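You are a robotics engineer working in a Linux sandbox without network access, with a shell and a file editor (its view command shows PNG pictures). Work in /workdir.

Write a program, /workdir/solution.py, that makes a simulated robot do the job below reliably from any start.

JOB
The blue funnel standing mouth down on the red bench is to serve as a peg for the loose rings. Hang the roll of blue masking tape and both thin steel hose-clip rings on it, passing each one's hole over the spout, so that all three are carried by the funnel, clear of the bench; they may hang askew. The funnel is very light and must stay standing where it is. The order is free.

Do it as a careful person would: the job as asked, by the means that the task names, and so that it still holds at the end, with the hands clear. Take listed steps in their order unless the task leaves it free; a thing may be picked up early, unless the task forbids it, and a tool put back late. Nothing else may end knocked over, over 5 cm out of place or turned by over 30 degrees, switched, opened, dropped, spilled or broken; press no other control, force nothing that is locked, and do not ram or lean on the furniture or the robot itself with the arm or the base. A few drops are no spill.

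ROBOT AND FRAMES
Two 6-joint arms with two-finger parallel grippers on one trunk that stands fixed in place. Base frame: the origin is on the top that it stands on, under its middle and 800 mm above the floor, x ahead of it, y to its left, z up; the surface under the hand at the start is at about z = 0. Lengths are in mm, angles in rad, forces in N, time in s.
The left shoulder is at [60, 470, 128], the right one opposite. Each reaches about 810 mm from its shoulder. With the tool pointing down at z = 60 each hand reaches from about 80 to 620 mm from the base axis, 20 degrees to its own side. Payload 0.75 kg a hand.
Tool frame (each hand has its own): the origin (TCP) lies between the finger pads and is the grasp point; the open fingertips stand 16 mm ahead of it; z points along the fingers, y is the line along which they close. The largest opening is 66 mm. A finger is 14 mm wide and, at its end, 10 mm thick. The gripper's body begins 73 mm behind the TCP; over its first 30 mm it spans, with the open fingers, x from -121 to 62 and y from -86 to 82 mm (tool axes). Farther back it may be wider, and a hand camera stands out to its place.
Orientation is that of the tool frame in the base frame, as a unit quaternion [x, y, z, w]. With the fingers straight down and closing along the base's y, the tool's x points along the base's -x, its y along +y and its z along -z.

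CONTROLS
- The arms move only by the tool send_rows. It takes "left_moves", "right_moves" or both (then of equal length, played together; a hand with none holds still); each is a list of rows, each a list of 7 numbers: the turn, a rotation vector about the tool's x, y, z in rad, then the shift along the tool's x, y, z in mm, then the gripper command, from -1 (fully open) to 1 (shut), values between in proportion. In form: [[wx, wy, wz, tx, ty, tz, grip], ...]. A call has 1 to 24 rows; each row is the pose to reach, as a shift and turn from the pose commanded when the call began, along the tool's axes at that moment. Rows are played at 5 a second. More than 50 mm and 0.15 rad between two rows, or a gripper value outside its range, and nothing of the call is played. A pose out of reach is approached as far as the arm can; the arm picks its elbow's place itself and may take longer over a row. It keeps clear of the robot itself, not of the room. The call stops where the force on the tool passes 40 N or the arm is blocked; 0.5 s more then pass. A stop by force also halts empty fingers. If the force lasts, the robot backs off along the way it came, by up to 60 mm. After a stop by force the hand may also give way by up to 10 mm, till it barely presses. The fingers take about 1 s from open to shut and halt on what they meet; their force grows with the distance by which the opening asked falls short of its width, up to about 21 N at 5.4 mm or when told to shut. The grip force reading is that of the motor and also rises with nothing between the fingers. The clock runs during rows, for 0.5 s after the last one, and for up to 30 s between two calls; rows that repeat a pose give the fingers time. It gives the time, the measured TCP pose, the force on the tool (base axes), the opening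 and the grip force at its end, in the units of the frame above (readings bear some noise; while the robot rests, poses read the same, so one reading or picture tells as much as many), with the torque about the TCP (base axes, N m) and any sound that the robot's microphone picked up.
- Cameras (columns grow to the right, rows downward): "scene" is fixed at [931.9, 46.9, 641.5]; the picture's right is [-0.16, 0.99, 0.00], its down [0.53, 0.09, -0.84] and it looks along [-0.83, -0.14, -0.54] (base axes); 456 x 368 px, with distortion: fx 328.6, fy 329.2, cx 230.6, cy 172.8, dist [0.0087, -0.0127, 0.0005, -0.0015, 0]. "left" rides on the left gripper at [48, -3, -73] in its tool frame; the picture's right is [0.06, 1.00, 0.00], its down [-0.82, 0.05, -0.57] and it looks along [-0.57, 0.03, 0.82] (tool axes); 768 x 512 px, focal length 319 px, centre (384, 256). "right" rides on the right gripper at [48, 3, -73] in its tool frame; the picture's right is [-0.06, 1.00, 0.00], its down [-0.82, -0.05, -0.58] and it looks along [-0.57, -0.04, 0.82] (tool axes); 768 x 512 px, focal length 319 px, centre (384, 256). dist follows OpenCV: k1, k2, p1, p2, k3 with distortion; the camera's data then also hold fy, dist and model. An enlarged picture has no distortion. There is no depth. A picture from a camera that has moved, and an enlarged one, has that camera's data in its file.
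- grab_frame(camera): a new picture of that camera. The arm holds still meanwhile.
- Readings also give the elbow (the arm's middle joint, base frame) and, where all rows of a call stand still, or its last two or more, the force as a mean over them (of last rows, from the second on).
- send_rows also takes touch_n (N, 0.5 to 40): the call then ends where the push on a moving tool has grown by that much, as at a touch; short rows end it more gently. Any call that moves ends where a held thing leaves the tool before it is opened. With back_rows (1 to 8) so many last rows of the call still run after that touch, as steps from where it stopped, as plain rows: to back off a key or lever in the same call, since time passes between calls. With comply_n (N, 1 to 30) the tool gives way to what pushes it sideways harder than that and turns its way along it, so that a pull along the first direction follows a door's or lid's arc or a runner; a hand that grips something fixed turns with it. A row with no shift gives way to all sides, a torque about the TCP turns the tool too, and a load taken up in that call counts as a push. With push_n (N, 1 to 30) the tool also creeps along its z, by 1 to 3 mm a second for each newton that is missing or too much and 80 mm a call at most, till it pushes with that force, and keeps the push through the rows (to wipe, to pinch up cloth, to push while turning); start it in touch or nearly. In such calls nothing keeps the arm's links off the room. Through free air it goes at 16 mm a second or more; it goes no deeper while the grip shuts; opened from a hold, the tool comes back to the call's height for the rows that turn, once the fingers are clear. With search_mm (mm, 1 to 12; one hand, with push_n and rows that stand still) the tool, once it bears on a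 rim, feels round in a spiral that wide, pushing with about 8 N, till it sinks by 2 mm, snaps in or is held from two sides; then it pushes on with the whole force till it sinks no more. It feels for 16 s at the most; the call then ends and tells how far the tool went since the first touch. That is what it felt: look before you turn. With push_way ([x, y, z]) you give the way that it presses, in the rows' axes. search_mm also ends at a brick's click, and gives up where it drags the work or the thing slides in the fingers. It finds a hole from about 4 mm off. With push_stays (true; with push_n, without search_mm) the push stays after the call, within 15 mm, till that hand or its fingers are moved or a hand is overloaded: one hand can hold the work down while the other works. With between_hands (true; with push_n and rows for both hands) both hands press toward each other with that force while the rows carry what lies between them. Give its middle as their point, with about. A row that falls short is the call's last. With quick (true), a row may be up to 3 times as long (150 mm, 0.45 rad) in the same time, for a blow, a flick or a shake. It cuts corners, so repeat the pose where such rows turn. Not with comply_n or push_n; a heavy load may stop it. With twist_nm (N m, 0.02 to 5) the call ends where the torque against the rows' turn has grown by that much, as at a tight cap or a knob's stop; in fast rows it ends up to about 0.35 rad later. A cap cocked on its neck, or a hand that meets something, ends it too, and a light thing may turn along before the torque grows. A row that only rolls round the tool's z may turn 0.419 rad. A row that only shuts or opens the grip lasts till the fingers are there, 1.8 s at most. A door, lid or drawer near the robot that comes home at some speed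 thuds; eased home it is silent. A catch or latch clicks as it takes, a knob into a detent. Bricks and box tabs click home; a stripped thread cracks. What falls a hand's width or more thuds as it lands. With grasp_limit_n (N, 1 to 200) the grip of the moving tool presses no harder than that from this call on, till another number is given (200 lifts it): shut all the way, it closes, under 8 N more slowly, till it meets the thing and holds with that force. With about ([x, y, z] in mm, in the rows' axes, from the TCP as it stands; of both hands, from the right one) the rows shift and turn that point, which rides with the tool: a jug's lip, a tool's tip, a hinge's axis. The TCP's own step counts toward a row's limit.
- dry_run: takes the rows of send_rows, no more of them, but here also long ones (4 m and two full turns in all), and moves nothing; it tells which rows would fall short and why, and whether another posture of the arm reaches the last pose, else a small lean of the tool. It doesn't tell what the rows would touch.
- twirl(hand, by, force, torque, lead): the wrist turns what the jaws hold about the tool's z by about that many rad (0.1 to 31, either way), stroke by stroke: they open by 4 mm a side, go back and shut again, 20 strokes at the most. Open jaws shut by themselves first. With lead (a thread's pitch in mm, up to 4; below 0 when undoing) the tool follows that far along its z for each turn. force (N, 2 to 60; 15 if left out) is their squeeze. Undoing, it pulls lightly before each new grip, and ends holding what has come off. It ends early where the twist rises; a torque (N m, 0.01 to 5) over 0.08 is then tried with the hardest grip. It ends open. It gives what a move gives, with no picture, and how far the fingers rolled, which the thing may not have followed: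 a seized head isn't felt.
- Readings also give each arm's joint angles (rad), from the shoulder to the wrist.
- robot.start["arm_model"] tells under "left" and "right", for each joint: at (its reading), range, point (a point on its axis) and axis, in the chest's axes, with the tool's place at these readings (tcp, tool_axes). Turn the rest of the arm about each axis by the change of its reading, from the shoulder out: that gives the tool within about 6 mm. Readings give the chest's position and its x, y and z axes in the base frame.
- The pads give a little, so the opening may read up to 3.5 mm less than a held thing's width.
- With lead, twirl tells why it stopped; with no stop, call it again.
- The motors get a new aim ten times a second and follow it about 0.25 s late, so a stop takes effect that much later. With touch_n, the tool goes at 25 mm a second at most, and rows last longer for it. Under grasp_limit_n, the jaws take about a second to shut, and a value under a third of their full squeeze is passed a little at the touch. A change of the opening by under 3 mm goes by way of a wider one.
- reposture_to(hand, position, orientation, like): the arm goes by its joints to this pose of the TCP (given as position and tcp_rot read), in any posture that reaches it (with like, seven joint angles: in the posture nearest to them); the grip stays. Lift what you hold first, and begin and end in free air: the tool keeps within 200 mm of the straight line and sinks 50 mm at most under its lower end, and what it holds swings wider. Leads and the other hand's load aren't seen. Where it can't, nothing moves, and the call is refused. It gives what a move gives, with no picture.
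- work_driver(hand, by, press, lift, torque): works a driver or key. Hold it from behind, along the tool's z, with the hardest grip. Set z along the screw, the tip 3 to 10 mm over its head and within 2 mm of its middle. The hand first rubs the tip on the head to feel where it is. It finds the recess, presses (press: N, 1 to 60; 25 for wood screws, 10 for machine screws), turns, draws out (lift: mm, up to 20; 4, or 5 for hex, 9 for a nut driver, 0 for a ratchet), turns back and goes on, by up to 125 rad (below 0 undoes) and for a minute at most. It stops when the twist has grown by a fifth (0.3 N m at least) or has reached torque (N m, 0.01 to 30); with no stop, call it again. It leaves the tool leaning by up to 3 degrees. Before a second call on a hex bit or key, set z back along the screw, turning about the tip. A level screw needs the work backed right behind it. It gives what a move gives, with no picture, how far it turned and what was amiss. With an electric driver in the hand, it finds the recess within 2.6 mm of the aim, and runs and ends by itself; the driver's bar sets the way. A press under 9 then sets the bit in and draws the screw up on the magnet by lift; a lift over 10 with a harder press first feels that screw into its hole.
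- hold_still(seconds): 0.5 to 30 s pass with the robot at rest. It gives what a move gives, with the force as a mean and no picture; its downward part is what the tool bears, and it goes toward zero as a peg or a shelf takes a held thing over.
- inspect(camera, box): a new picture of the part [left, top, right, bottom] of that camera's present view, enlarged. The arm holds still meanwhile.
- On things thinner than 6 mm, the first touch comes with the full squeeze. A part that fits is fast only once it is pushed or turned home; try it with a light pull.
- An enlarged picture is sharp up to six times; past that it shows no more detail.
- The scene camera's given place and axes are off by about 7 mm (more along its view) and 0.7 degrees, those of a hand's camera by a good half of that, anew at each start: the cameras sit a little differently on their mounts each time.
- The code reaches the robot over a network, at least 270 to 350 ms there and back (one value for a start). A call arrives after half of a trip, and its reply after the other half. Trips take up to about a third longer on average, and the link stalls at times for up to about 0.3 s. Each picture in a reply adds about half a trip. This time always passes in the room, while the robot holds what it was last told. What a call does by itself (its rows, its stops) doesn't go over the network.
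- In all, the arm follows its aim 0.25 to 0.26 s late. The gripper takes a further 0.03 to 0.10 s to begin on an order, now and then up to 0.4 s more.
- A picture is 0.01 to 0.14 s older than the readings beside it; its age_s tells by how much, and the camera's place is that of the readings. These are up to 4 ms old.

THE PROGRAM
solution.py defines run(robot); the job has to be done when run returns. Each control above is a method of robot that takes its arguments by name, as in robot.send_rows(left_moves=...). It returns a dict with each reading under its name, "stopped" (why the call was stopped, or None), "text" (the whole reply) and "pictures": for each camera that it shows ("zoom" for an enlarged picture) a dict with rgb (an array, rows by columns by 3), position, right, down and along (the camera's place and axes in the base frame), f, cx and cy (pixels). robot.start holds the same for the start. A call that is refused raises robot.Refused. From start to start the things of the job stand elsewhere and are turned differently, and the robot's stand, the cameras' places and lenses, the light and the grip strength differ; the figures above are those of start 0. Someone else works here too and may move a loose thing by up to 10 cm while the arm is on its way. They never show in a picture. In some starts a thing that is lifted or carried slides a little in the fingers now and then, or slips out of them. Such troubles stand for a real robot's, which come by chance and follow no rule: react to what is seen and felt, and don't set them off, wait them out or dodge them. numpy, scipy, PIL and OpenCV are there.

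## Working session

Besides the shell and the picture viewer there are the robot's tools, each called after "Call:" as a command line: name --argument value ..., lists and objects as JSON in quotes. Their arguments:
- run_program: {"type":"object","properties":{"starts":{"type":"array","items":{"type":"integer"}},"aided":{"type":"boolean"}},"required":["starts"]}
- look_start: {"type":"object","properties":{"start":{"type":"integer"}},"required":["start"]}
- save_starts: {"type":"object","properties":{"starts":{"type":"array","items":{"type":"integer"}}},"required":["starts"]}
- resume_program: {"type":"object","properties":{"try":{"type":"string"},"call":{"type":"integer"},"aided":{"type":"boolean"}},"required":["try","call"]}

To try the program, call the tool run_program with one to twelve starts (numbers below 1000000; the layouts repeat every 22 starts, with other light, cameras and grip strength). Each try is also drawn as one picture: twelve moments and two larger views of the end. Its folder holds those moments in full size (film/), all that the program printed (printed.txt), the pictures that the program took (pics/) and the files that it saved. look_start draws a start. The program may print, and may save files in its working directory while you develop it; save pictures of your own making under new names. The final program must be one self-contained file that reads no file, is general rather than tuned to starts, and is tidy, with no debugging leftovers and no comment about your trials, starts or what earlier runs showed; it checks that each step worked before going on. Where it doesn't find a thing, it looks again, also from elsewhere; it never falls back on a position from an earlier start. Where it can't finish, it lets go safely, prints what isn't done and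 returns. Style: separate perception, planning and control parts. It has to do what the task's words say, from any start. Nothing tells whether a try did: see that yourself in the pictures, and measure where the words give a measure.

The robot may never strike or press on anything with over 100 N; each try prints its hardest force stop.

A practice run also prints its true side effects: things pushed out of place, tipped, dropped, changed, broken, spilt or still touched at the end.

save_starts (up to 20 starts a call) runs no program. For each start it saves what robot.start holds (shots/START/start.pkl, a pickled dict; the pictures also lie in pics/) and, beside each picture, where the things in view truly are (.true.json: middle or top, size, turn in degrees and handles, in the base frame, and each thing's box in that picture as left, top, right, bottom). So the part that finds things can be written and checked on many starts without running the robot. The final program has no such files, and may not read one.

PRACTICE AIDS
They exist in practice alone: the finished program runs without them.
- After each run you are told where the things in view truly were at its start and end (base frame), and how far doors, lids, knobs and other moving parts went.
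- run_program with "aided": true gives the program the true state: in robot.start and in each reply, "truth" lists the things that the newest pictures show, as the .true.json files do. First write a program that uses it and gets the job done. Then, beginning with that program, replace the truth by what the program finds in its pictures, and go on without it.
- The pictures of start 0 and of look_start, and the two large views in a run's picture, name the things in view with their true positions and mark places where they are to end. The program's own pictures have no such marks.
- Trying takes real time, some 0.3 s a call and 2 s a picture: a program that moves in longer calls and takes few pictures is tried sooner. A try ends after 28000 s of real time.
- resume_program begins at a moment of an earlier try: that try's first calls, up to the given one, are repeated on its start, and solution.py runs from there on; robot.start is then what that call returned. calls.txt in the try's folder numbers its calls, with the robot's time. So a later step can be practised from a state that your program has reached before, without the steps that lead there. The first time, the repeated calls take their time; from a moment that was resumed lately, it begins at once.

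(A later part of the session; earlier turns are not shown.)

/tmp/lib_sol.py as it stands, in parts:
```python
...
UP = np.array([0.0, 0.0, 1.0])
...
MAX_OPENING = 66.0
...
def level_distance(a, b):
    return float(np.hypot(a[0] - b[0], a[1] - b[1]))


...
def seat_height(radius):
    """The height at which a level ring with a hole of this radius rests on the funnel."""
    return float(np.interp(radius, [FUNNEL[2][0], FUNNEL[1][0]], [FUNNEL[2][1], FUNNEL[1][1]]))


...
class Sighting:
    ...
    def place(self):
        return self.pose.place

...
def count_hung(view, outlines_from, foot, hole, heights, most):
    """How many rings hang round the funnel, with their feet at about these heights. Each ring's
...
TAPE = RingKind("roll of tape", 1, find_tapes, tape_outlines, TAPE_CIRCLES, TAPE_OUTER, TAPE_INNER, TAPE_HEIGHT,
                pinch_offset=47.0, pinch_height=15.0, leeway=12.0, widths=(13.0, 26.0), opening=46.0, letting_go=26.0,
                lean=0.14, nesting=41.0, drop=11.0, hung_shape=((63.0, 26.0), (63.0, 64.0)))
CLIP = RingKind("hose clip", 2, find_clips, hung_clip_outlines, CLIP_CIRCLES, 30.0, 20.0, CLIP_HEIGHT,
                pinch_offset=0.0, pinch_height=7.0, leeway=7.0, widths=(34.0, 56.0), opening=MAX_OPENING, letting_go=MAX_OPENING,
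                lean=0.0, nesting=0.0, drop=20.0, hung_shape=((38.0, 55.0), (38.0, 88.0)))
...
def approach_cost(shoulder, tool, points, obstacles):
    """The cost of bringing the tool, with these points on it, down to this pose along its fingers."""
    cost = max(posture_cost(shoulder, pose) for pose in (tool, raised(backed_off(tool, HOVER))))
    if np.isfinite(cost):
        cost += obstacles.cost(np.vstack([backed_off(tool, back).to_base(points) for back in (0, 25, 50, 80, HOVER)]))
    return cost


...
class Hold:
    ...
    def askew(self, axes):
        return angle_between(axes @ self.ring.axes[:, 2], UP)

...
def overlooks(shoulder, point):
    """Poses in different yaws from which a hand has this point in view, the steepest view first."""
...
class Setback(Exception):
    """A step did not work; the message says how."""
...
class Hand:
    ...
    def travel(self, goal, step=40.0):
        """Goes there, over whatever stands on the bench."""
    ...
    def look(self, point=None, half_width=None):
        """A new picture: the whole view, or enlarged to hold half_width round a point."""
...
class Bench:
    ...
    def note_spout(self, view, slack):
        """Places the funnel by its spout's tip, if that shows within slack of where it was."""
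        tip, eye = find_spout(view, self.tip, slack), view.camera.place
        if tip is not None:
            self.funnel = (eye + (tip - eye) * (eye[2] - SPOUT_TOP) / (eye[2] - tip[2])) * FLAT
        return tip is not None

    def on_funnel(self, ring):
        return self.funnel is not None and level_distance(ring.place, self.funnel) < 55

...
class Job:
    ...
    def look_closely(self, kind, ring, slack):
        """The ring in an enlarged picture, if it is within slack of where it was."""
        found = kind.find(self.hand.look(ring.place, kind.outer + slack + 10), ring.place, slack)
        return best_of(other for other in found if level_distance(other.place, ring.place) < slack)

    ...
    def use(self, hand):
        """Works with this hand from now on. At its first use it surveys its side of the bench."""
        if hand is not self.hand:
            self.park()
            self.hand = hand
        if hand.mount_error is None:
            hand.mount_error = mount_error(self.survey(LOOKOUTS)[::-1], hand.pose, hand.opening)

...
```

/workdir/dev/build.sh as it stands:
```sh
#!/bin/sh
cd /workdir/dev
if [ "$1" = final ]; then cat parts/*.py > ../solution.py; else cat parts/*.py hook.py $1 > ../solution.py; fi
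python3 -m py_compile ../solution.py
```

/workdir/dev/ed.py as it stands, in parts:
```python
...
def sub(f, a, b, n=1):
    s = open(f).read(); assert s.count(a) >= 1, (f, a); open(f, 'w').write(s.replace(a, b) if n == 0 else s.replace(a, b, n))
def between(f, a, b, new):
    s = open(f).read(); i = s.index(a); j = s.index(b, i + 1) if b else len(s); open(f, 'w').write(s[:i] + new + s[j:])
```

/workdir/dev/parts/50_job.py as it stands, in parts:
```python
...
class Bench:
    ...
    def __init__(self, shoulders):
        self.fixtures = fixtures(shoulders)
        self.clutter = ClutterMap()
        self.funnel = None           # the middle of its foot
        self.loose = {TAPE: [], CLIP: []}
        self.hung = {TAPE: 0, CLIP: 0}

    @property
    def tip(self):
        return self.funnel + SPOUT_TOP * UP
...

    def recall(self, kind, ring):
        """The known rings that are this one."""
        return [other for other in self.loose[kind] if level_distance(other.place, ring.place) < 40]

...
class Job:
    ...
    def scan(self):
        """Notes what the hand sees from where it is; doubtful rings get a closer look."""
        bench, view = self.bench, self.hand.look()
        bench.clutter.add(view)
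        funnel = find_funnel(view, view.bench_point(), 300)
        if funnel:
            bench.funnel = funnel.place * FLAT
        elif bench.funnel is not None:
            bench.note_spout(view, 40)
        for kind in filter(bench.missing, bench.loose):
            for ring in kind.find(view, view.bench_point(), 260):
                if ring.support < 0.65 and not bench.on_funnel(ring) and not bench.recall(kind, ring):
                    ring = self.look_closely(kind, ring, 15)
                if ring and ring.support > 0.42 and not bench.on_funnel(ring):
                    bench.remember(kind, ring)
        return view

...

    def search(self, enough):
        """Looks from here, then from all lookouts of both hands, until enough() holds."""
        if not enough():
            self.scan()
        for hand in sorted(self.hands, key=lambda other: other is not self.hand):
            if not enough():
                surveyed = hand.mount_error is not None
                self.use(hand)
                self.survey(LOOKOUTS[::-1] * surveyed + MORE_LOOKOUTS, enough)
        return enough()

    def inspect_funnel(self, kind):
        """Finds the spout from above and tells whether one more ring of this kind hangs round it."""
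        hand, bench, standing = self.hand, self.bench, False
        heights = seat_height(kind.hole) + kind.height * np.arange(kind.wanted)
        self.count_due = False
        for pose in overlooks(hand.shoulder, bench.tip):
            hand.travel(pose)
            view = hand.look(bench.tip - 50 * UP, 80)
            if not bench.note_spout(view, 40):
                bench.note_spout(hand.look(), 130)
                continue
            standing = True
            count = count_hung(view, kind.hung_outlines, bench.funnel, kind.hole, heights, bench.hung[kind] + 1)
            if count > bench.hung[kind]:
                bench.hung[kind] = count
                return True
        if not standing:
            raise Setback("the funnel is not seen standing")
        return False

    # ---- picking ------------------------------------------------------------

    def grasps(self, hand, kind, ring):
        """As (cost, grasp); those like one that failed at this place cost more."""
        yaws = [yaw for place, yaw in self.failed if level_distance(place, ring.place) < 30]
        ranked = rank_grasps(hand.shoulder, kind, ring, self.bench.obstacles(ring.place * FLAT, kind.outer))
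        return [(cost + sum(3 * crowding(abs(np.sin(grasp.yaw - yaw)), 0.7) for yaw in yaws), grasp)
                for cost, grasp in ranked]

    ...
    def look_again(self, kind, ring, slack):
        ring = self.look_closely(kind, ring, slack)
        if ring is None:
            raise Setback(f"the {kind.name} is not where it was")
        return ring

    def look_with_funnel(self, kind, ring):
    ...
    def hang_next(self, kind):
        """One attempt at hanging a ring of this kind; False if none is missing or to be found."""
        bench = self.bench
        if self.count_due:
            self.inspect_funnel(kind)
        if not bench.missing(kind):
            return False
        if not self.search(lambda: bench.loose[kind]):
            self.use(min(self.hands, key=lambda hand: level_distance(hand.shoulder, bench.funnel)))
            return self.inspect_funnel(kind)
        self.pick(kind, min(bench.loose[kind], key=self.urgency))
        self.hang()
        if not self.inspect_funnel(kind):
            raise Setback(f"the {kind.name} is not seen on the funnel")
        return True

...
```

```bash
cd /workdir/dev; cat ed.py; cp -r parts parts_032; cat > /tmp/e.py <<'E'
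from ed import *
sub(J,'''        self.hung = {TAPE: 0, CLIP: 0}

''','''        self.hung = {TAPE: 0, CLIP: 0}
        self.misled = []             # places where a ring that had been sighted was not found again

''')
sub(J,'''    def recall(self, kind, ring):''','''    def believes(self, ring):
        """Each sighting that was not borne out calls for a clearer one at that place."""
        doubts = sum(level_distance(place, ring.place) < 40 for place in self.misled)
        return ring.support > min(0.42 + 0.04 * doubts, 0.5) and not self.on_funnel(ring)

    def recall(self, kind, ring):''')
sub(J,"if ring and ring.support > 0.42 and not bench.on_funnel(ring):","if ring and bench.believes(ring):")
sub(J,'''    def search(self, enough):''','''    def hands_in_turn(self):
        return sorted(self.hands, key=lambda hand: hand is not self.hand)

    def search(self, enough):''')
sub(J,"for hand in sorted(self.hands, key=lambda other: other is not self.hand):","for hand in self.hands_in_turn():")
sub(J,'''        hand, bench, standing = self.hand, self.bench, False
        heights = seat_height(kind.hole) + kind.height * np.arange(kind.wanted)
        self.count_due = False
        for pose in overlooks(hand.shoulder, bench.tip):
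            hand.travel(pose)
''','''        bench, standing = self.bench, False
        heights = seat_height(kind.hole) + kind.height * np.arange(kind.wanted)
        self.count_due = False
        for hand, pose in ((hand, pose) for hand in self.hands_in_turn() for pose in overlooks(hand.shoulder, bench.tip)):
            self.use(hand)
            hand.travel(pose)
''')
sub(J,'''            self.use(min(self.hands, key=lambda hand: level_distance(hand.shoulder, bench.funnel)))
''','')
sub(J,'''        ring = self.look_closely(kind, ring, slack)
        if ring is None:
            raise Setback(f"the {kind.name} is not where it was")
        return ring
''','''        seen = self.look_closely(kind, ring, slack)
        if seen is None:
            self.bench.misled.append(ring.place)
            raise Setback(f"the {kind.name} is not where it was")
        return seen
''')
E
PYTHONPATH=. python3 /tmp/e.py; awk 'length>120{print FILENAME": "FNR": "length": "$0}' parts/*.py
```

```text
B, P, F, L, C, J = ['/workdir/dev/parts/%s.py' % n for n in ('10_basics', '20_perception', '25_finding', '30_planning', '40_control', '50_job')]
def sub(f, a, b, n=1):
    s = open(f).read(); assert s.count(a) >= 1, (f, a); open(f, 'w').write(s.replace(a, b) if n == 0 else s.replace(a, b, n))
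def between(f, a, b, new):
    s = open(f).read(); i = s.index(a); j = s.index(b, i + 1) if b else len(s); open(f, 'w').write(s[:i] + new + s[j:])
parts/30_planning.py: 226: 129:                 pinch_offset=0.0, pinch_height=7.0, leeway=7.0, widths=(34.0, 56.0), opening=MAX_OPENING, letting_go=MAX_OPENING,
parts/30_planning.py: 389: 124:             ranked.append((0.3 * rank + 8 * hold.askew(axes) ** 2 + approach_cost(shoulder, tool, points, obstacles), tool))
parts/50_job.py: 144: 122:         for hand, pose in ((hand, pose) for hand in self.hands_in_turn() for pose in overlooks(hand.shoulder, bench.tip)):
```

```bash
cd /workdir/dev; cat > /tmp/e.py <<'E'
from ed import *
between(J,'    def inspect_funnel(self, kind):','    # ---- picking','''    def funnel_views(self):
        """Pictures from above that show the spout, taken one by one as they are asked for."""
        bench = self.bench
        for hand in self.hands_in_turn():
            for pose in overlooks(hand.shoulder, bench.tip):
                self.use(hand)
                hand.travel(pose)
                view = hand.look(bench.tip - 50 * UP, 80)
                if bench.note_spout(view, 40):
                    yield view
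                else:
                    bench.note_spout(hand.look(), 130)

    def inspect_funnel(self, kind):
        """Tells whether one more ring of this kind hangs round the spout."""
        bench, count = self.bench, None
        heights = seat_height(kind.hole) + kind.height * np.arange(kind.wanted)
        self.count_due = False
        for view in self.funnel_views():
            count = count_hung(view, kind.hung_outlines, bench.funnel, kind.hole, heights, bench.hung[kind] + 1)
            if count > bench.hung[kind]:
                bench.hung[kind] = count
                return True
        if count is None:
            raise Setback("the funnel is not seen standing")
        return False

''')
sub(L,'''                pinch_offset=0.0, pinch_height=7.0, leeway=7.0, widths=(34.0, 56.0), opening=MAX_OPENING, letting_go=MAX_OPENING,
                lean=0.0,''','''                pinch_offset=0.0, pinch_height=7.0, leeway=7.0, widths=(34.0, 56.0), opening=MAX_OPENING,
                letting_go=MAX_OPENING, lean=0.0,''')
sub(L,'''            ranked.append((0.3 * rank + 8 * hold.askew(axes) ** 2 + approach_cost(shoulder, tool, points, obstacles), tool))
''','''            cost = 0.3 * rank + 8 * hold.askew(axes) ** 2
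            ranked.append((cost + approach_cost(shoulder, tool, points, obstacles), tool))
''')
E
PYTHONPATH=. python3 /tmp/e.py; awk 'length>120{print FILENAME": "FNR": "length": "$0}' parts/*.py; ./build.sh
```

```text
(no output)
```

Call:
run_program --starts '[66,67,68,69,70,71,72,73,74,75,76,77]' --aided true

```text
start 66: the program ran to its end; ended at 283 s after 136 calls; force stops 0; side effects: none; picture: runs/033_start66/film.png
truly, at the start (base frame, mm): masking tape middle [270.0, 250.0, 13.0], turned -90.0 degrees; funnel middle [221.0, 102.0, 63.0], turned -78.0 degrees; hose clip middle [139.0, -53.0, 6.0], turned -114.0 degrees; hose clip middle [66.0, 296.0, 6.0], turned 86.0 degrees; spray button middle [441.0, 523.0, 214.0], slid to -0.0 (shut 0.0, open 3.0); brake cleaner can middle [441.0, 523.0, 103.0], turned -160.0 degrees; C-clamp screw middle [278.0, -477.0, 13.0], turned to 0.0 degrees (shut 0.0, open 16920.0); tin of brake grease middle [515.0, -430.0, 15.0], turned -80.0 degrees; pink shop rag middle [404.0, -605.0, 14.0]; old dirty brake caliper bleed screw middle [333.0, 402.0, 39.0], turned to 0.0 degrees (shut 0.0, open 90.0); caliper guide pin middle [435.0, -329.0, 7.0], turned -99.0 degrees; measuring jug middle [605.0, -525.0, 73.0], turned -20.0 degrees; C-clamp foot middle [274.0, -371.0, 13.0], slid to 0.0 (shut 0.0, open 118.0); clean new outer brake pad middle [442.0, 407.0, 41.0], turned -110.0 degrees; blue C-clamp middle [307.0, -318.0, 13.0], turned -88.0 degrees; clean new inner brake pad middle [486.0, 391.0, 41.0], turned -110.0 degrees
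truly, at the end (base frame, mm): masking tape middle [217.0, 113.0, 45.0], turned -109.0 degrees; funnel middle [223.0, 102.0, 63.0], turned -78.0 degrees; hose clip middle [212.0, 110.0, 75.0], turned -75.0 degrees; hose clip middle [229.0, 117.0, 65.0], turned 108.0 degrees; spray button middle [441.0, 523.0, 214.0], slid to -0.0 (shut 0.0, open 3.0); C-clamp screw middle [278.0, -477.0, 13.0], turned to 0.0 degrees (shut 0.0, open 16920.0); tin of brake grease middle [515.0, -430.0, 15.0], turned -80.0 degrees; pink shop rag middle [404.0, -605.0, 14.0]; caliper guide pin middle [435.0, -329.0, 7.0], turned -99.0 degrees; measuring jug middle [605.0, -525.0, 73.0], turned -20.0 degrees; C-clamp foot middle [274.0, -371.0, 13.0], slid to 0.0 (shut 0.0, open 118.0); blue C-clamp middle [307.0, -318.0, 13.0], turned -88.0 degrees; brake cleaner can middle [441.0, 523.0, 103.0], turned -160.0 degrees; lid middle [650.0, -385.0, 216.0], turned -82.0 degrees; black worn brake pad middle [195.0, -480.0, 5.0], turned -97.0 degrees; old dirty brake caliper middle [264.0, 429.0, 36.0], turned -94.0 degrees
truly, parts that move: spray button slides from 0 (shut) to 3 (open) mm: -0 at the start, -0 to -0 on the way, -0 at the end; C-clamp screw turns from 0 (shut) to 16920 (open) degrees: 0 at the start, 0 to 0 on the way, 0 at the end; old dirty brake caliper bleed screw turns from 0 (shut) to 90 (open) degrees: 0 at the start, 0 to 0 on the way, 0 at the end; C-clamp foot slides from 0 (shut) to 118 (open) mm: 0 at the start, 0 to 0 on the way, 0 at the end; old dirty brake caliper piston slides from 0 (shut) to 16 (open) mm: 8.4 at the start, 8.4 to 8.4 on the way, 8.4 at the end; old dirty brake caliper right sleeve slides from 0 (shut) to 58 (open) mm: 0 at the start, 0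 to 0 on the way, 0 at the end; old dirty brake caliper left sleeve slides from 0 (shut) to 58 (open) mm: 0 at the start, 0 to 0 on the way, 0 at the end; old rusty brake caliper piston slides from 0 (shut) to 16 (open) mm: 8.4 at the start, 8.4 to 8.4 on the way, 8.4 at the end
Trying again: the hose clip is not where it was.
Done: roll of tape, 1 of 1 seen hanging on the funnel.
Done: hose clip, 2 of 2 seen hanging on the funnel.

start 67: the program ran to its end; ended at 382 s after 186 calls; force stops 0; side effects: none; picture: runs/033_start67/film.png
truly, at the start (base frame, mm): masking tape middle [270.0, 450.0, 13.0], turned -90.0 degrees; funnel middle [196.0, 281.0, 63.0], turned -179.0 degrees; hose clip middle [2.0, 228.0, 6.0], turned -76.0 degrees; hose clip middle [169.0, 420.0, 6.0], turned 39.0 degrees; pink shop rag middle [404.0, -405.0, 14.0]; wire brush middle [305.0, -515.0, 20.0], turned -86.0 degrees; parts scale tare button middle [489.0, -555.0, 19.0], slid to -0.0 (shut 0.0, open 2.0); grease brush middle [410.0, -610.0, 5.0], turned -82.0 degrees; parts scale middle [575.0, -500.0, 9.0], turned -90.0 degrees; vernier gauge middle [207.0, -501.0, 3.0], turned -87.0 degrees; vernier slider middle [213.0, -455.0, 4.0], slid to 30.0 (shut 0.0, open 150.0); measuring jug middle [605.0, -325.0, 73.0], turned -20.0 degrees; C-clamp screw middle [278.0, -277.0, 13.0], turned to 0.0 degrees (shut 0.0, open 16920.0); tin of brake grease middle [515.0, -230.0, 15.0], turned -80.0 degrees; black worn brake pad middle [195.0, -280.0, 5.0], turned -97.0 degrees; spanner middle [365.0, -780.0, 4.0], turned -85.0 degrees
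truly, at the end (base frame, mm): masking tape middle [205.0, 281.0, 47.0], turned 160.0 degrees; funnel middle [200.0, 281.0, 63.0], turned -178.0 degrees; hose clip middle [202.0, 285.0, 66.0], turned -114.0 degrees; hose clip middle [218.0, 280.0, 76.0], turned 55.0 degrees; pink shop rag middle [404.0, -405.0, 14.0]; wire brush middle [305.0, -515.0, 20.0], turned -86.0 degrees; parts scale tare button middle [489.0, -555.0, 19.0], slid to -0.0 (shut 0.0, open 2.0); grease brush middle [410.0, -610.0, 5.0], turned -82.0 degrees; parts scale middle [575.0, -500.0, 9.0], turned -90.0 degrees; vernier gauge middle [207.0, -501.0, 3.0], turned -87.0 degrees; vernier slider middle [213.0, -455.0, 4.0], slid to 30.0 (shut 0.0, open 150.0); measuring jug middle [605.0, -325.0, 73.0], turned -20.0 degrees; C-clamp screw middle [278.0, -277.0, 13.0], turned to 0.0 degrees (shut 0.0, open 16920.0); tin of brake grease middle [515.0, -230.0, 15.0], turned -80.0 degrees; black worn brake pad middle [195.0, -280.0, 5.0], turned -97.0 degrees; old dirty brake caliper right sleeve middle [285.0, 579.0, 35.0], slid to 0.0 (shut 0.0, open 58.0)
truly, parts that move: parts scale tare button slides from 0 (shut) to 2 (open) mm: -0 at the start, -0 to -0 on the way, -0 at the end; vernier slider slides from 0 (shut) to 150 (open) mm: 30 at the start, 30 to 30 on the way, 30 at the end; C-clamp screw turns from 0 (shut) to 16920 (open) degrees: 0 at the start, 0 to 0 on the way, 0 at the end; old dirty brake caliper right sleeve slides from 0 (shut) to 58 (open) mm: 0 at the start, 0 to 0 on the way, 0 at the end; old dirty brake caliper bleed screw turns from 0 (shut) to 90 (open) degrees: 0 at the start, 0 to 0 on the way, 0 at the end; old dirty brake caliper piston slides from 0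 (shut) to 16 (open) mm: 8.4 at the start, 8.4 to 8.4 on the way, 8.4 at the end; old rusty brake caliper bleed screw turns from 0 (shut) to 90 (open) degrees: 0 at the start, 0 to 0 on the way, 0 at the end; old rusty brake caliper left sleeve slides from 0 (shut) to 58 (open) mm: 0 at the start, 0 to 0 on the way, 0 at the end
Done: roll of tape, 1 of 1 seen hanging on the funnel.
Done: hose clip, 2 of 2 seen hanging on the funnel.

start 68: the program ran to its end; ended at 384 s after 188 calls; force stops 0; side effects: none; picture: runs/033_start68/film.png
truly, at the start (base frame, mm): masking tape middle [256.0, 247.0, 13.0], turned -71.0 degrees; funnel middle [200.0, 63.0, 63.0], turned -179.0 degrees; hose clip middle [137.0, -63.0, 6.0], turned 93.0 degrees; hose clip middle [41.0, 168.0, 6.0], turned 38.0 degrees; old dirty brake caliper right sleeve middle [285.0, 379.0, 35.0], slid to 0.0 (shut 0.0, open 58.0); old dirty brake caliper bleed screw middle [333.0, 402.0, 39.0], turned to 0.0 degrees (shut 0.0, open 90.0); C-clamp screw middle [278.0, -477.0, 13.0], turned to 0.0 degrees (shut 0.0, open 16920.0); tin of brake grease middle [515.0, -430.0, 15.0], turned -80.0 degrees; spray button middle [441.0, 523.0, 214.0], slid to -0.0 (shut 0.0, open 3.0); pink shop rag middle [404.0, -605.0, 14.0]; old dirty brake caliper piston middle [263.0, 429.0, 37.0], slid to 8.4 (shut 0.0, open 16.0); caliper guide pin middle [435.0, -329.0, 7.0], turned -99.0 degrees; old dirty brake caliper middle [264.0, 429.0, 36.0], turned -94.0 degrees; C-clamp foot middle [274.0, -371.0, 13.0], slid to 0.0 (shut 0.0, open 118.0); measuring jug middle [605.0, -525.0, 73.0], turned -20.0 degrees; blue C-clamp middle [307.0, -318.0, 13.0], turned -88.0 degrees
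truly, at the end (base frame, mm): masking tape middle [208.0, 66.0, 46.0], turned 154.0 degrees; funnel middle [201.0, 63.0, 63.0], turned -179.0 degrees; hose clip middle [219.0, 67.0, 65.0], turned 102.0 degrees; hose clip middle [217.0, 63.0, 76.0], turned 76.0 degrees; C-clamp screw middle [278.0, -477.0, 13.0], turned to 0.0 degrees (shut 0.0, open 16920.0); tin of brake grease middle [515.0, -430.0, 15.0], turned -80.0 degrees; pink shop rag middle [404.0, -605.0, 14.0]; caliper guide pin middle [435.0, -329.0, 7.0], turned -99.0 degrees; C-clamp foot middle [274.0, -371.0, 13.0], slid to 0.0 (shut 0.0, open 118.0); measuring jug middle [605.0, -525.0, 73.0], turned -20.0 degrees; blue C-clamp middle [307.0, -318.0, 13.0], turned -88.0 degrees; old dirty brake caliper right sleeve middle [285.0, 379.0, 35.0], slid to 0.0 (shut 0.0, open 58.0); lid middle [650.0, -385.0, 216.0], turned -82.0 degrees; old dirty brake caliper piston middle [263.0, 429.0, 37.0], slid to 8.4 (shut 0.0, open 16.0); black worn brake pad middle [195.0, -480.0, 5.0], turned -97.0 degrees; old dirty brake caliper middle [264.0, 429.0, 36.0], turned -94.0 degrees
truly, parts that move: old dirty brake caliper right sleeve slides from 0 (shut) to 58 (open) mm: 0 at the start, 0 to 0 on the way, 0 at the end; old dirty brake caliper bleed screw turns from 0 (shut) to 90 (open) degrees: 0 at the start, 0 to 0 on the way, 0 at the end; C-clamp screw turns from 0 (shut) to 16920 (open) degrees: 0 at the start, 0 to 0 on the way, 0 at the end; spray button slides from 0 (shut) to 3 (open) mm: -0 at the start, -0 to -0 on the way, -0 at the end; old dirty brake caliper piston slides from 0 (shut) to 16 (open) mm: 8.4 at the start, 8.4 to 8.4 on the way, 8.4 at the end; C-clamp foot slides from 0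 (shut) to 118 (open) mm: 0 at the start, 0 to 0 on the way, 0 at the end; old dirty brake caliper left sleeve slides from 0 (shut) to 58 (open) mm: 0 at the start, 0 to 0 on the way, 0 at the end; old rusty brake caliper piston slides from 0 (shut) to 16 (open) mm: 8.4 at the start, 8.4 to 8.4 on the way, 8.4 at the end
Trying again: stopped in row 7 (left hand): the held thing left the tool.
Trying again: the roll of tape is not in the fingers.
Done: roll of tape, 1 of 1 seen hanging on the funnel.
Done: hose clip, 2 of 2 seen hanging on the funnel.

start 69: the program ran to its end; ended at 305 s after 147 calls; force stops 0; side effects: none; picture: runs/033_start69/film.png
truly, at the start (base frame, mm): masking tape middle [246.0, 480.0, 13.0], turned -179.0 degrees; funnel middle [136.0, 241.0, 63.0], turned 178.0 degrees; hose clip middle [-4.0, 174.0, 6.0], turned -87.0 degrees; hose clip middle [89.0, 345.0, 6.0], turned -16.0 degrees; pink shop rag middle [404.0, -405.0, 14.0]; wire brush middle [305.0, -515.0, 20.0], turned -86.0 degrees; parts scale tare button middle [489.0, -555.0, 19.0], slid to -0.0 (shut 0.0, open 2.0); grease brush middle [410.0, -610.0, 5.0], turned -82.0 degrees; parts scale middle [575.0, -500.0, 9.0], turned -90.0 degrees; vernier gauge middle [207.0, -501.0, 3.0], turned -87.0 degrees; vernier slider middle [213.0, -455.0, 4.0], slid to 30.0 (shut 0.0, open 150.0); measuring jug middle [605.0, -325.0, 73.0], turned -20.0 degrees; C-clamp screw middle [278.0, -277.0, 13.0], turned to 0.0 degrees (shut 0.0, open 16920.0); old dirty brake caliper right sleeve middle [285.0, 579.0, 35.0], slid to 0.0 (shut 0.0, open 58.0); old dirty brake caliper bleed screw middle [333.0, 602.0, 39.0], turned to 0.0 degrees (shut 0.0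, open 90.0); tin of brake grease middle [515.0, -230.0, 15.0], turned -80.0 degrees
truly, at the end (base frame, mm): masking tape middle [147.0, 244.0, 46.0], turned 96.0 degrees; funnel middle [139.0, 244.0, 63.0], turned 178.0 degrees; hose clip middle [146.0, 254.0, 65.0], turned -168.0 degrees; hose clip middle [152.0, 236.0, 75.0], turned 1.0 degrees; pink shop rag middle [404.0, -405.0, 14.0]; wire brush middle [305.0, -515.0, 20.0], turned -86.0 degrees; parts scale tare button middle [489.0, -555.0, 19.0], slid to -0.0 (shut 0.0, open 2.0); grease brush middle [410.0, -610.0, 5.0], turned -82.0 degrees; parts scale middle [575.0, -500.0, 9.0], turned -90.0 degrees; vernier gauge middle [207.0, -501.0, 3.0], turned -87.0 degrees; vernier slider middle [213.0, -455.0, 4.0], slid to 30.0 (shut 0.0, open 150.0); measuring jug middle [605.0, -325.0, 73.0], turned -20.0 degrees; C-clamp screw middle [278.0, -277.0, 13.0], turned to 0.0 degrees (shut 0.0, open 16920.0); tin of brake grease middle [515.0, -230.0, 15.0], turned -80.0 degrees; black charger clamp middle [497.0, 446.0, 12.0], turned 56.0 degrees; old dirty brake caliper bleed screw middle [333.0, 602.0, 39.0], turned to 0.0 degrees (shut 0.0, open 90.0)
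truly, parts that move: parts scale tare button slides from 0 (shut) to 2 (open) mm: -0 at the start, -0 to -0 on the way, -0 at the end; vernier slider slides from 0 (shut) to 150 (open) mm: 30 at the start, 30 to 30 on the way, 30 at the end; C-clamp screw turns from 0 (shut) to 16920 (open) degrees: 0 at the start, 0 to 0 on the way, 0 at the end; old dirty brake caliper right sleeve slides from 0 (shut) to 58 (open) mm: 0 at the start, 0 to 0 on the way, 0 at the end; old dirty brake caliper bleed screw turns from 0 (shut) to 90 (open) degrees: 0 at the start, 0 to 0 on the way, 0 at the end; old dirty brake caliper piston slides from 0 (shut) to 16 (open) mm: 8.4 at the start, 8.4 to 8.4 on the way, 8.4 at the end; old rusty brake caliper bleed screw turns from 0 (shut) to 90 (open) degrees: 0 at the start, 0 to 0 on the way, 0 at the end; old rusty brake caliper left sleeve slides from 0 (shut) to 58 (open) mm: 0 at the start, 0 to 0 on the way, 0 at the end
Done: roll of tape, 1 of 1 seen hanging on the funnel.
Done: hose clip, 2 of 2 seen hanging on the funnel.

start 70: the program ran to its end; ended at 332 s after 148 calls; force stops 0; side effects: none; picture: runs/033_start70/film.png
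truly, at the start (base frame, mm): masking tape middle [241.0, 275.0, 13.0], turned -1.0 degrees; funnel middle [226.0, 85.0, 63.0], turned 15.0 degrees; hose clip middle [124.0, -68.0, 6.0], turned -133.0 degrees; hose clip middle [73.0, 254.0, 6.0], turned 54.0 degrees; C-clamp screw middle [278.0, -477.0, 13.0], turned to 0.0 degrees (shut 0.0, open 16920.0); tin of brake grease middle [515.0, -430.0, 15.0], turned -80.0 degrees; pink shop rag middle [404.0, -605.0, 14.0]; caliper guide pin middle [435.0, -329.0, 7.0], turned -99.0 degrees; measuring jug middle [605.0, -525.0, 73.0], turned -20.0 degrees; C-clamp foot middle [274.0, -371.0, 13.0], slid to 0.0 (shut 0.0, open 118.0); blue C-clamp middle [307.0, -318.0, 13.0], turned -88.0 degrees; lid middle [650.0, -385.0, 216.0], turned -82.0 degrees; black worn brake pad middle [195.0, -480.0, 5.0], turned -97.0 degrees; brake fluid bottle middle [650.0, -385.0, 112.0], turned -82.0 degrees; old dirty brake caliper bleed screw middle [333.0, 402.0, 39.0], turned to 0.0 degrees (shut 0.0, open 90.0); old dirty brake caliper right sleeve middle [285.0, 379.0, 35.0], slid to 0.0 (shut 0.0, open 58.0)
truly, at the end (base frame, mm): masking tape middle [218.0, 83.0, 45.0], turned -73.0 degrees; funnel middle [231.0, 84.0, 63.0], turned 16.0 degrees; hose clip middle [218.0, 72.0, 66.0], turned -32.0 degrees; hose clip middle [232.0, 78.0, 76.0], turned 69.0 degrees; old dirty brake caliper right sleeve middle [285.0, 379.0, 35.0], slid to 0.0 (shut 0.0, open 58.0); brake cleaner can middle [441.0, 523.0, 103.0], turned -160.0 degrees; old dirty brake caliper piston middle [263.0, 429.0, 37.0], slid to 8.4 (shut 0.0, open 16.0); old dirty brake caliper middle [264.0, 429.0, 36.0], turned -94.0 degrees; C-clamp foot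 middle [274.0, -371.0, 13.0], slid to 0.0 (shut 0.0, open 118.0); blue C-clamp middle [307.0, -318.0, 13.0], turned -88.0 degrees; C-clamp screw middle [278.0, -477.0, 13.0], turned to 0.0 degrees (shut 0.0, open 16920.0); red charger clamp middle [643.0, 352.0, 235.0], turned 25.0 degrees; grey-brown brake caliper middle [504.0, 384.0, 36.0], turned -110.0 degrees; caliper guide pin middle [435.0, -329.0, 7.0], turned -99.0 degrees; rusty worn brake pad middle [200.0, -305.0, 5.0], turned -82.0 degrees; lid middle [650.0, -385.0, 216.0], turned -82.0 degrees
truly, parts that move: C-clamp screw turns from 0 (shut) to 16920 (open) degrees: 0 at the start, 0 to 0 on the way, 0 at the end; C-clamp foot slides from 0 (shut) to 118 (open) mm: 0 at the start, 0 to 0 on the way, 0 at the end; old dirty brake caliper bleed screw turns from 0 (shut) to 90 (open) degrees: 0 at the start, 0 to 0 on the way, 0 at the end; old dirty brake caliper right sleeve slides from 0 (shut) to 58 (open) mm: 0 at the start, 0 to 0 on the way, 0 at the end; old dirty brake caliper piston slides from 0 (shut) to 16 (open) mm: 8.4 at the start, 8.4 to 8.4 on the way, 8.4 at the end; old dirty brake caliper left sleeve slides from 0 (shut) to 58 (open) mm: 0 at the start, 0 to 0 on the way, 0 at the end; vernier slider slides from 0 (shut) to 150 (open) mm: 30 at the start, 30 to 30 on the way, 30 at the end; old rusty brake caliper left sleeve slides from 0 (shut) to 58 (open) mm: 0 at the start, 0 to 0 on the way, 0 at the end
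Done: roll of tape, 1 of 1 seen hanging on the funnel.
Done: hose clip, 2 of 2 seen hanging on the funnel.

start 71: the program ran to its end; ended at 519 s after 218 calls; force stops 0; side effects: none; picture: runs/033_start71/film.png
truly, at the start (base frame, mm): masking tape middle [270.0, 250.0, 13.0], turned -90.0 degrees; funnel middle [223.0, 82.0, 63.0], turned -30.0 degrees; hose clip middle [119.0, -126.0, 6.0], turned -137.0 degrees; hose clip middle [86.0, 186.0, 6.0], turned -95.0 degrees; spray button middle [441.0, 523.0, 214.0], slid to -0.0 (shut 0.0, open 3.0); C-clamp screw middle [278.0, -477.0, 13.0], turned to 0.0 degrees (shut 0.0, open 16920.0); tin of brake grease middle [515.0, -430.0, 15.0], turned -80.0 degrees; pink shop rag middle [404.0, -605.0, 14.0]; caliper guide pin middle [435.0, -329.0, 7.0], turned -99.0 degrees; C-clamp foot middle [274.0, -371.0, 13.0], slid to 0.0 (shut 0.0, open 118.0); measuring jug middle [605.0, -525.0, 73.0], turned -20.0 degrees; blue C-clamp middle [307.0, -318.0, 13.0], turned -88.0 degrees; black worn brake pad middle [195.0, -480.0, 5.0], turned -97.0 degrees; brake fluid bottle middle [650.0, -385.0, 112.0], turned -82.0 degrees; brake cleaner can middle [441.0, 523.0, 103.0], turned -160.0 degrees; old dirty brake caliper bleed screw middle [333.0, 402.0, 39.0], turned to 0.0 degrees (shut 0.0, open 90.0)
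truly, at the end (base frame, mm): masking tape middle [215.0, 88.0, 45.0], turned -90.0 degrees; funnel middle [221.0, 80.0, 63.0], turned -30.0 degrees; hose clip middle [130.0, -92.0, 19.0], turned -115.0 degrees; hose clip middle [208.0, 95.0, 66.0], turned -155.0 degrees; spray button middle [441.0, 523.0, 214.0], slid to -0.0 (shut 0.0, open 3.0); brake cleaner can middle [441.0, 523.0, 103.0], turned -160.0 degrees; old dirty brake caliper piston middle [263.0, 429.0, 37.0], slid to 8.4 (shut 0.0, open 16.0); old dirty brake caliper middle [264.0, 429.0, 36.0], turned -94.0 degrees; clean new outer brake pad middle [442.0, 407.0, 41.0], turned -110.0 degrees; C-clamp foot middle [274.0, -371.0, 13.0], slid to 0.0 (shut 0.0, open 118.0); blue C-clamp middle [307.0, -318.0, 13.0], turned -88.0 degrees; C-clamp screw middle [278.0, -477.0, 13.0], turned to 0.0 degrees (shut 0.0, open 16920.0); clean new inner brake pad middle [486.0, 391.0, 41.0], turned -110.0 degrees; caliper guide pin middle [435.0, -329.0, 7.0], turned -99.0 degrees; red charger clamp middle [643.0, 352.0, 235.0], turned 25.0 degrees; grey-brown brake caliper middle [504.0, 384.0, 36.0], turned -110.0 degrees
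truly, parts that move: spray button slides from 0 (shut) to 3 (open) mm: -0 at the start, -0 to -0 on the way, -0 at the end; C-clamp screw turns from 0 (shut) to 16920 (open) degrees: 0 at the start, 0 to 0 on the way, 0 at the end; C-clamp foot slides from 0 (shut) to 118 (open) mm: 0 at the start, 0 to 0 on the way, 0 at the end; old dirty brake caliper bleed screw turns from 0 (shut) to 90 (open) degrees: 0 at the start, 0 to 0 on the way, 0 at the end; old dirty brake caliper piston slides from 0 (shut) to 16 (open) mm: 8.4 at the start, 8.4 to 8.4 on the way, 8.4 at the end; old dirty brake caliper left sleeve slides from 0 (shut) to 58 (open) mm: 0 at the start, 0 to 0 on the way, 0 at the end; old dirty brake caliper right sleeve slides from 0 (shut) to 58 (open) mm: 0 at the start, 0 to 0 on the way, 0 at the end; vernier slider slides from 0 (shut) to 150 (open) mm: 30 at the start, 30 to 30 on the way, 30 at the end
Trying again: stopped in row 8 (right hand): the held thing left the tool.
Trying again: the hose clip is not where it was.
Done: roll of tape, 1 of 1 seen hanging on the funnel.
Not done: hose clip, 1 of 2 seen hanging on the funnel.

start 72: the program ran to its end; ended at 256 s after 118 calls; force stops 0; side effects: none; picture: runs/033_start72/film.png
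truly, at the start (base frame, mm): masking tape middle [271.0, 263.0, 13.0], turned 78.0 degrees; funnel middle [253.0, 106.0, 63.0], turned 8.0 degrees; hose clip middle [117.0, -7.0, 6.0], turned -136.0 degrees; hose clip middle [64.0, 177.0, 6.0], turned -74.0 degrees; C-clamp screw middle [278.0, -477.0, 13.0], turned to 0.0 degrees (shut 0.0, open 16920.0); tin of brake grease middle [515.0, -430.0, 15.0], turned -80.0 degrees; pink shop rag middle [404.0, -605.0, 14.0]; caliper guide pin middle [435.0, -329.0, 7.0], turned -99.0 degrees; spray button middle [441.0, 523.0, 214.0], slid to -0.0 (shut 0.0, open 3.0); C-clamp foot middle [274.0, -371.0, 13.0], slid to 0.0 (shut 0.0, open 118.0); measuring jug middle [605.0, -525.0, 73.0], turned -20.0 degrees; blue C-clamp middle [307.0, -318.0, 13.0], turned -88.0 degrees; lid middle [650.0, -385.0, 216.0], turned -82.0 degrees; black worn brake pad middle [195.0, -480.0, 5.0], turned -97.0 degrees; brake fluid bottle middle [650.0, -385.0, 112.0], turned -82.0 degrees; old dirty brake caliper bleed screw middle [333.0, 402.0, 39.0], turned to 0.0 degrees (shut 0.0, open 90.0)
truly, at the end (base frame, mm): masking tape middle [238.0, 104.0, 47.0], turned 50.0 degrees; funnel middle [253.0, 107.0, 63.0], turned 8.0 degrees; hose clip middle [243.0, 114.0, 66.0], turned -179.0 degrees; hose clip middle [247.0, 97.0, 74.0], turned 35.0 degrees; C-clamp screw middle [278.0, -477.0, 13.0], turned to 0.0 degrees (shut 0.0, open 16920.0); tin of brake grease middle [515.0, -430.0, 15.0], turned -80.0 degrees; pink shop rag middle [404.0, -605.0, 14.0]; caliper guide pin middle [435.0, -329.0, 7.0], turned -99.0 degrees; C-clamp foot middle [274.0, -371.0, 13.0], slid to 0.0 (shut 0.0, open 118.0); measuring jug middle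 [605.0, -525.0, 73.0], turned -20.0 degrees; blue C-clamp middle [307.0, -318.0, 13.0], turned -88.0 degrees; lid middle [650.0, -385.0, 216.0], turned -82.0 degrees; black worn brake pad middle [195.0, -480.0, 5.0], turned -97.0 degrees; old dirty brake caliper middle [264.0, 429.0, 36.0], turned -94.0 degrees; brake fluid bottle middle [650.0, -385.0, 112.0], turned -82.0 degrees; clean new inner brake pad middle [486.0, 391.0, 41.0], turned -110.0 degrees
truly, parts that move: C-clamp screw turns from 0 (shut) to 16920 (open) degrees: 0 at the start, 0 to 0 on the way, 0 at the end; spray button slides from 0 (shut) to 3 (open) mm: -0 at the start, -0 to -0 on the way, -0 at the end; C-clamp foot slides from 0 (shut) to 118 (open) mm: 0 at the start, 0 to 0 on the way, 0 at the end; old dirty brake caliper bleed screw turns from 0 (shut) to 90 (open) degrees: 0 at the start, 0 to 0 on the way, 0 at the end; old dirty brake caliper piston slides from 0 (shut) to 16 (open) mm: 8.4 at the start, 8.4 to 8.4 on the way, 8.4 at the end; old dirty brake caliper right sleeve slides from 0 (shut) to 58 (open) mm: 0 at the start, 0 to 0 on the way, 0 at the end; old dirty brake caliper left sleeve slides from 0 (shut) to 58 (open) mm: 0 at the start, 0 to 0 on the way, 0 at the end; vernier slider slides from 0 (shut) to 150 (open) mm: 30 at the start, 30 to 30 on the way, 30 at the end
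Done: roll of tape, 1 of 1 seen hanging on the funnel.
Done: hose clip, 2 of 2 seen hanging on the funnel.

start 73: the program ran to its end; ended at 258 s after 117 calls; force stops 0; side effects: none; picture: runs/033_start73/film.png
truly, at the start (base frame, mm): masking tape middle [280.0, 274.0, 13.0], turned 7.0 degrees; funnel middle [225.0, 56.0, 63.0], turned -24.0 degrees; hose clip middle [129.0, -65.0, 6.0], turned -93.0 degrees; hose clip middle [57.0, 262.0, 6.0], turned 56.0 degrees; C-clamp screw middle [278.0, -477.0, 13.0], turned to 0.0 degrees (shut 0.0, open 16920.0); tin of brake grease middle [515.0, -430.0, 15.0], turned -80.0 degrees; pink shop rag middle [404.0, -605.0, 14.0]; old dirty brake caliper right sleeve middle [285.0, 379.0, 35.0], slid to 0.0 (shut 0.0, open 58.0); old dirty brake caliper bleed screw middle [333.0, 402.0, 39.0], turned to 0.0 degrees (shut 0.0, open 90.0); caliper guide pin middle [435.0, -329.0, 7.0], turned -99.0 degrees; C-clamp foot middle [274.0, -371.0, 13.0], slid to 0.0 (shut 0.0, open 118.0); measuring jug middle [605.0, -525.0, 73.0], turned -20.0 degrees; blue C-clamp middle [307.0, -318.0, 13.0], turned -88.0 degrees; old dirty brake caliper piston middle [263.0, 429.0, 37.0], slid to 8.4 (shut 0.0, open 16.0); old dirty brake caliper middle [264.0, 429.0, 36.0], turned -94.0 degrees; old dirty brake caliper left sleeve middle [292.0, 476.0, 35.0], slid to 0.0 (shut 0.0, open 58.0)
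truly, at the end (base frame, mm): masking tape middle [220.0, 63.0, 46.0], turned -57.0 degrees; funnel middle [230.0, 55.0, 63.0], turned -25.0 degrees; hose clip middle [211.0, 59.0, 65.0], turned -106.0 degrees; hose clip middle [230.0, 56.0, 74.0], turned 85.0 degrees; C-clamp screw middle [278.0, -477.0, 13.0], turned to 0.0 degrees (shut 0.0, open 16920.0); tin of brake grease middle [515.0, -430.0, 15.0], turned -80.0 degrees; pink shop rag middle [404.0, -605.0, 14.0]; caliper guide pin middle [435.0, -329.0, 7.0], turned -99.0 degrees; C-clamp foot middle [274.0, -371.0, 13.0], slid to 0.0 (shut 0.0, open 118.0); measuring jug middle [605.0, -525.0, 73.0], turned -20.0 degrees; blue C-clamp middle [307.0, -318.0, 13.0], turned -88.0 degrees; brake cleaner can middle [441.0, 523.0, 103.0], turned -160.0 degrees; old dirty brake caliper piston middle [263.0, 429.0, 37.0], slid to 8.4 (shut 0.0, open 16.0); black worn brake pad middle [195.0, -480.0, 5.0], turned -97.0 degrees; old dirty brake caliper middle [264.0, 429.0, 36.0], turned -94.0 degrees; brake fluid bottle middle [650.0, -385.0, 112.0], turned -82.0 degrees
truly, parts that move: C-clamp screw turns from 0 (shut) to 16920 (open) degrees: 0 at the start, 0 to 0 on the way, 0 at the end; old dirty brake caliper right sleeve slides from 0 (shut) to 58 (open) mm: 0 at the start, 0 to 0 on the way, 0 at the end; old dirty brake caliper bleed screw turns from 0 (shut) to 90 (open) degrees: 0 at the start, 0 to 0 on the way, 0 at the end; C-clamp foot slides from 0 (shut) to 118 (open) mm: 0 at the start, 0 to 0 on the way, 0 at the end; old dirty brake caliper piston slides from 0 (shut) to 16 (open) mm: 8.4 at the start, 8.4 to 8.4 on the way, 8.4 at the end; old dirty brake caliper left sleeve slides from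 0 (shut) to 58 (open) mm: 0 at the start, 0 to 0 on the way, 0 at the end; vernier slider slides from 0 (shut) to 150 (open) mm: 30 at the start, 30 to 30 on the way, 30 at the end; old rusty brake caliper piston slides from 0 (shut) to 16 (open) mm: 8.4 at the start, 8.4 to 8.4 on the way, 8.4 at the end
Done: roll of tape, 1 of 1 seen hanging on the funnel.
Done: hose clip, 2 of 2 seen hanging on the funnel.

start 74: the program ran to its end; ended at 320 s after 150 calls; force stops 0; side effects: none; picture: runs/033_start74/film.png
truly, at the start (base frame, mm): masking tape middle [236.0, 262.0, 13.0], turned -175.0 degrees; funnel middle [201.0, 73.0, 63.0], turned -130.0 degrees; hose clip middle [139.0, -130.0, 6.0], turned -69.0 degrees; hose clip middle [100.0, 227.0, 6.0], turned -15.0 degrees; tin of brake grease middle [515.0, -430.0, 15.0], turned -80.0 degrees; pink shop rag middle [404.0, -605.0, 14.0]; caliper guide pin middle [435.0, -329.0, 7.0], turned -99.0 degrees; measuring jug middle [605.0, -525.0, 73.0], turned -20.0 degrees; blue C-clamp middle [307.0, -318.0, 13.0], turned -88.0 degrees; brake cleaner can middle [441.0, 523.0, 103.0], turned -160.0 degrees; brake fluid bottle middle [650.0, -385.0, 112.0], turned -82.0 degrees; old dirty brake caliper bleed screw middle [333.0, 402.0, 39.0], turned to 0.0 degrees (shut 0.0, open 90.0); old dirty brake caliper piston middle [263.0, 429.0, 37.0], slid to 8.4 (shut 0.0, open 16.0); clean new outer brake pad middle [442.0, 407.0, 41.0], turned -110.0 degrees; old dirty brake caliper middle [264.0, 429.0, 36.0], turned -94.0 degrees; clean new inner brake pad middle [486.0, 391.0, 41.0], turned -110.0 degrees
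truly, at the end (base frame, mm): masking tape middle [205.0, 84.0, 46.0], turned 171.0 degrees; funnel middle [202.0, 72.0, 63.0], turned -130.0 degrees; hose clip middle [201.0, 73.0, 75.0], turned -55.0 degrees; hose clip middle [207.0, 73.0, 65.0], turned 13.0 degrees; old dirty brake caliper bleed screw middle [333.0, 402.0, 39.0], turned to 0.0 degrees (shut 0.0, open 90.0); brake cleaner can middle [441.0, 523.0, 103.0], turned -160.0 degrees; old dirty brake caliper piston middle [263.0, 429.0, 37.0], slid to 8.4 (shut 0.0, open 16.0); old dirty brake caliper middle [264.0, 429.0, 36.0], turned -94.0 degrees; clean new outer brake pad middle [442.0, 407.0, 41.0], turned -110.0 degrees; C-clamp foot middle [274.0, -371.0, 13.0], slid to 0.0 (shut 0.0, open 118.0); blue C-clamp middle [307.0, -318.0, 13.0], turned -88.0 degrees; C-clamp screw middle [278.0, -477.0, 13.0], turned to 0.0 degrees (shut 0.0, open 16920.0); clean new inner brake pad middle [486.0, 391.0, 41.0], turned -110.0 degrees; caliper guide pin middle [435.0, -329.0, 7.0], turned -99.0 degrees; grey-brown brake caliper middle [504.0, 384.0, 36.0], turned -110.0 degrees; rusty worn brake pad middle [200.0, -305.0, 5.0], turned -82.0 degrees
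truly, parts that move: old dirty brake caliper bleed screw turns from 0 (shut) to 90 (open) degrees: 0 at the start, 0 to 0 on the way, 0 at the end; old dirty brake caliper piston slides from 0 (shut) to 16 (open) mm: 8.4 at the start, 8.4 to 8.4 on the way, 8.4 at the end; old dirty brake caliper right sleeve slides from 0 (shut) to 58 (open) mm: 0 at the start, 0 to 0 on the way, 0 at the end; old dirty brake caliper left sleeve slides from 0 (shut) to 58 (open) mm: 0 at the start, 0 to 0 on the way, 0 at the end; parts scale tare button slides from 0 (shut) to 2 (open) mm: -0 at the start, -0 to -0 on the way, -0 at the end; C-clamp screw turns from 0 (shut) to 16920 (open) degrees: 0 at the start, 0 to 0 on the way, 0 at the end; C-clamp foot slides from 0 (shut) to 118 (open) mm: 0 at the start, 0 to 0 on the way, 0 at the end; vernier slider slides from 0 (shut) to 150 (open) mm: 30 at the start, 30 to 30 on the way, 30 at the end
Done: roll of tape, 1 of 1 seen hanging on the funnel.
Done: hose clip, 2 of 2 seen hanging on the funnel.

start 75: the program ran to its end; ended at 338 s after 160 calls; force stops 0; side effects: none; picture: runs/033_start75/film.png
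truly, at the start (base frame, mm): masking tape middle [270.0, 450.0, 13.0], turned -90.0 degrees; funnel middle [178.0, 317.0, 63.0], turned -5.0 degrees; hose clip middle [59.0, 133.0, 6.0], turned -130.0 degrees; hose clip middle [48.0, 347.0, 6.0], turned -140.0 degrees; pink shop rag middle [404.0, -405.0, 14.0]; wire brush middle [305.0, -515.0, 20.0], turned -86.0 degrees; parts scale tare button middle [489.0, -555.0, 19.0], slid to -0.0 (shut 0.0, open 2.0); grease brush middle [410.0, -610.0, 5.0], turned -82.0 degrees; parts scale middle [575.0, -500.0, 9.0], turned -90.0 degrees; vernier gauge middle [207.0, -501.0, 3.0], turned -87.0 degrees; vernier slider middle [213.0, -455.0, 4.0], slid to 30.0 (shut 0.0, open 150.0); measuring jug middle [605.0, -325.0, 73.0], turned -20.0 degrees; C-clamp screw middle [278.0, -277.0, 13.0], turned to 0.0 degrees (shut 0.0, open 16920.0); old rusty brake caliper left sleeve middle [293.0, 118.0, 35.0], slid to 0.0 (shut 0.0, open 58.0); old rusty brake caliper bleed screw middle [342.0, 97.0, 39.0], turned to 0.0 degrees (shut 0.0, open 90.0); tin of brake grease middle [515.0, -230.0, 15.0], turned -80.0 degrees
truly, at the end (base frame, mm): masking tape middle [165.0, 319.0, 47.0], turned -141.0 degrees; funnel middle [177.0, 318.0, 63.0], turned -5.0 degrees; hose clip middle [160.0, 312.0, 65.0], turned -49.0 degrees; hose clip middle [165.0, 310.0, 76.0], turned -6.0 degrees; pink shop rag middle [404.0, -405.0, 14.0]; wire brush middle [305.0, -515.0, 20.0], turned -86.0 degrees; parts scale tare button middle [489.0, -555.0, 19.0], slid to -0.0 (shut 0.0, open 2.0); grease brush middle [410.0, -610.0, 5.0], turned -82.0 degrees; parts scale middle [575.0, -500.0, 9.0], turned -90.0 degrees; vernier gauge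 middle [207.0, -501.0, 3.0], turned -87.0 degrees; vernier slider middle [213.0, -455.0, 4.0], slid to 30.0 (shut 0.0, open 150.0); measuring jug middle [605.0, -325.0, 73.0], turned -20.0 degrees; C-clamp screw middle [278.0, -277.0, 13.0], turned to 0.0 degrees (shut 0.0, open 16920.0); tin of brake grease middle [515.0, -230.0, 15.0], turned -80.0 degrees; black charger clamp middle [497.0, 446.0, 12.0], turned 56.0 degrees; black worn brake pad middle [195.0, -280.0, 5.0], turned -97.0 degrees
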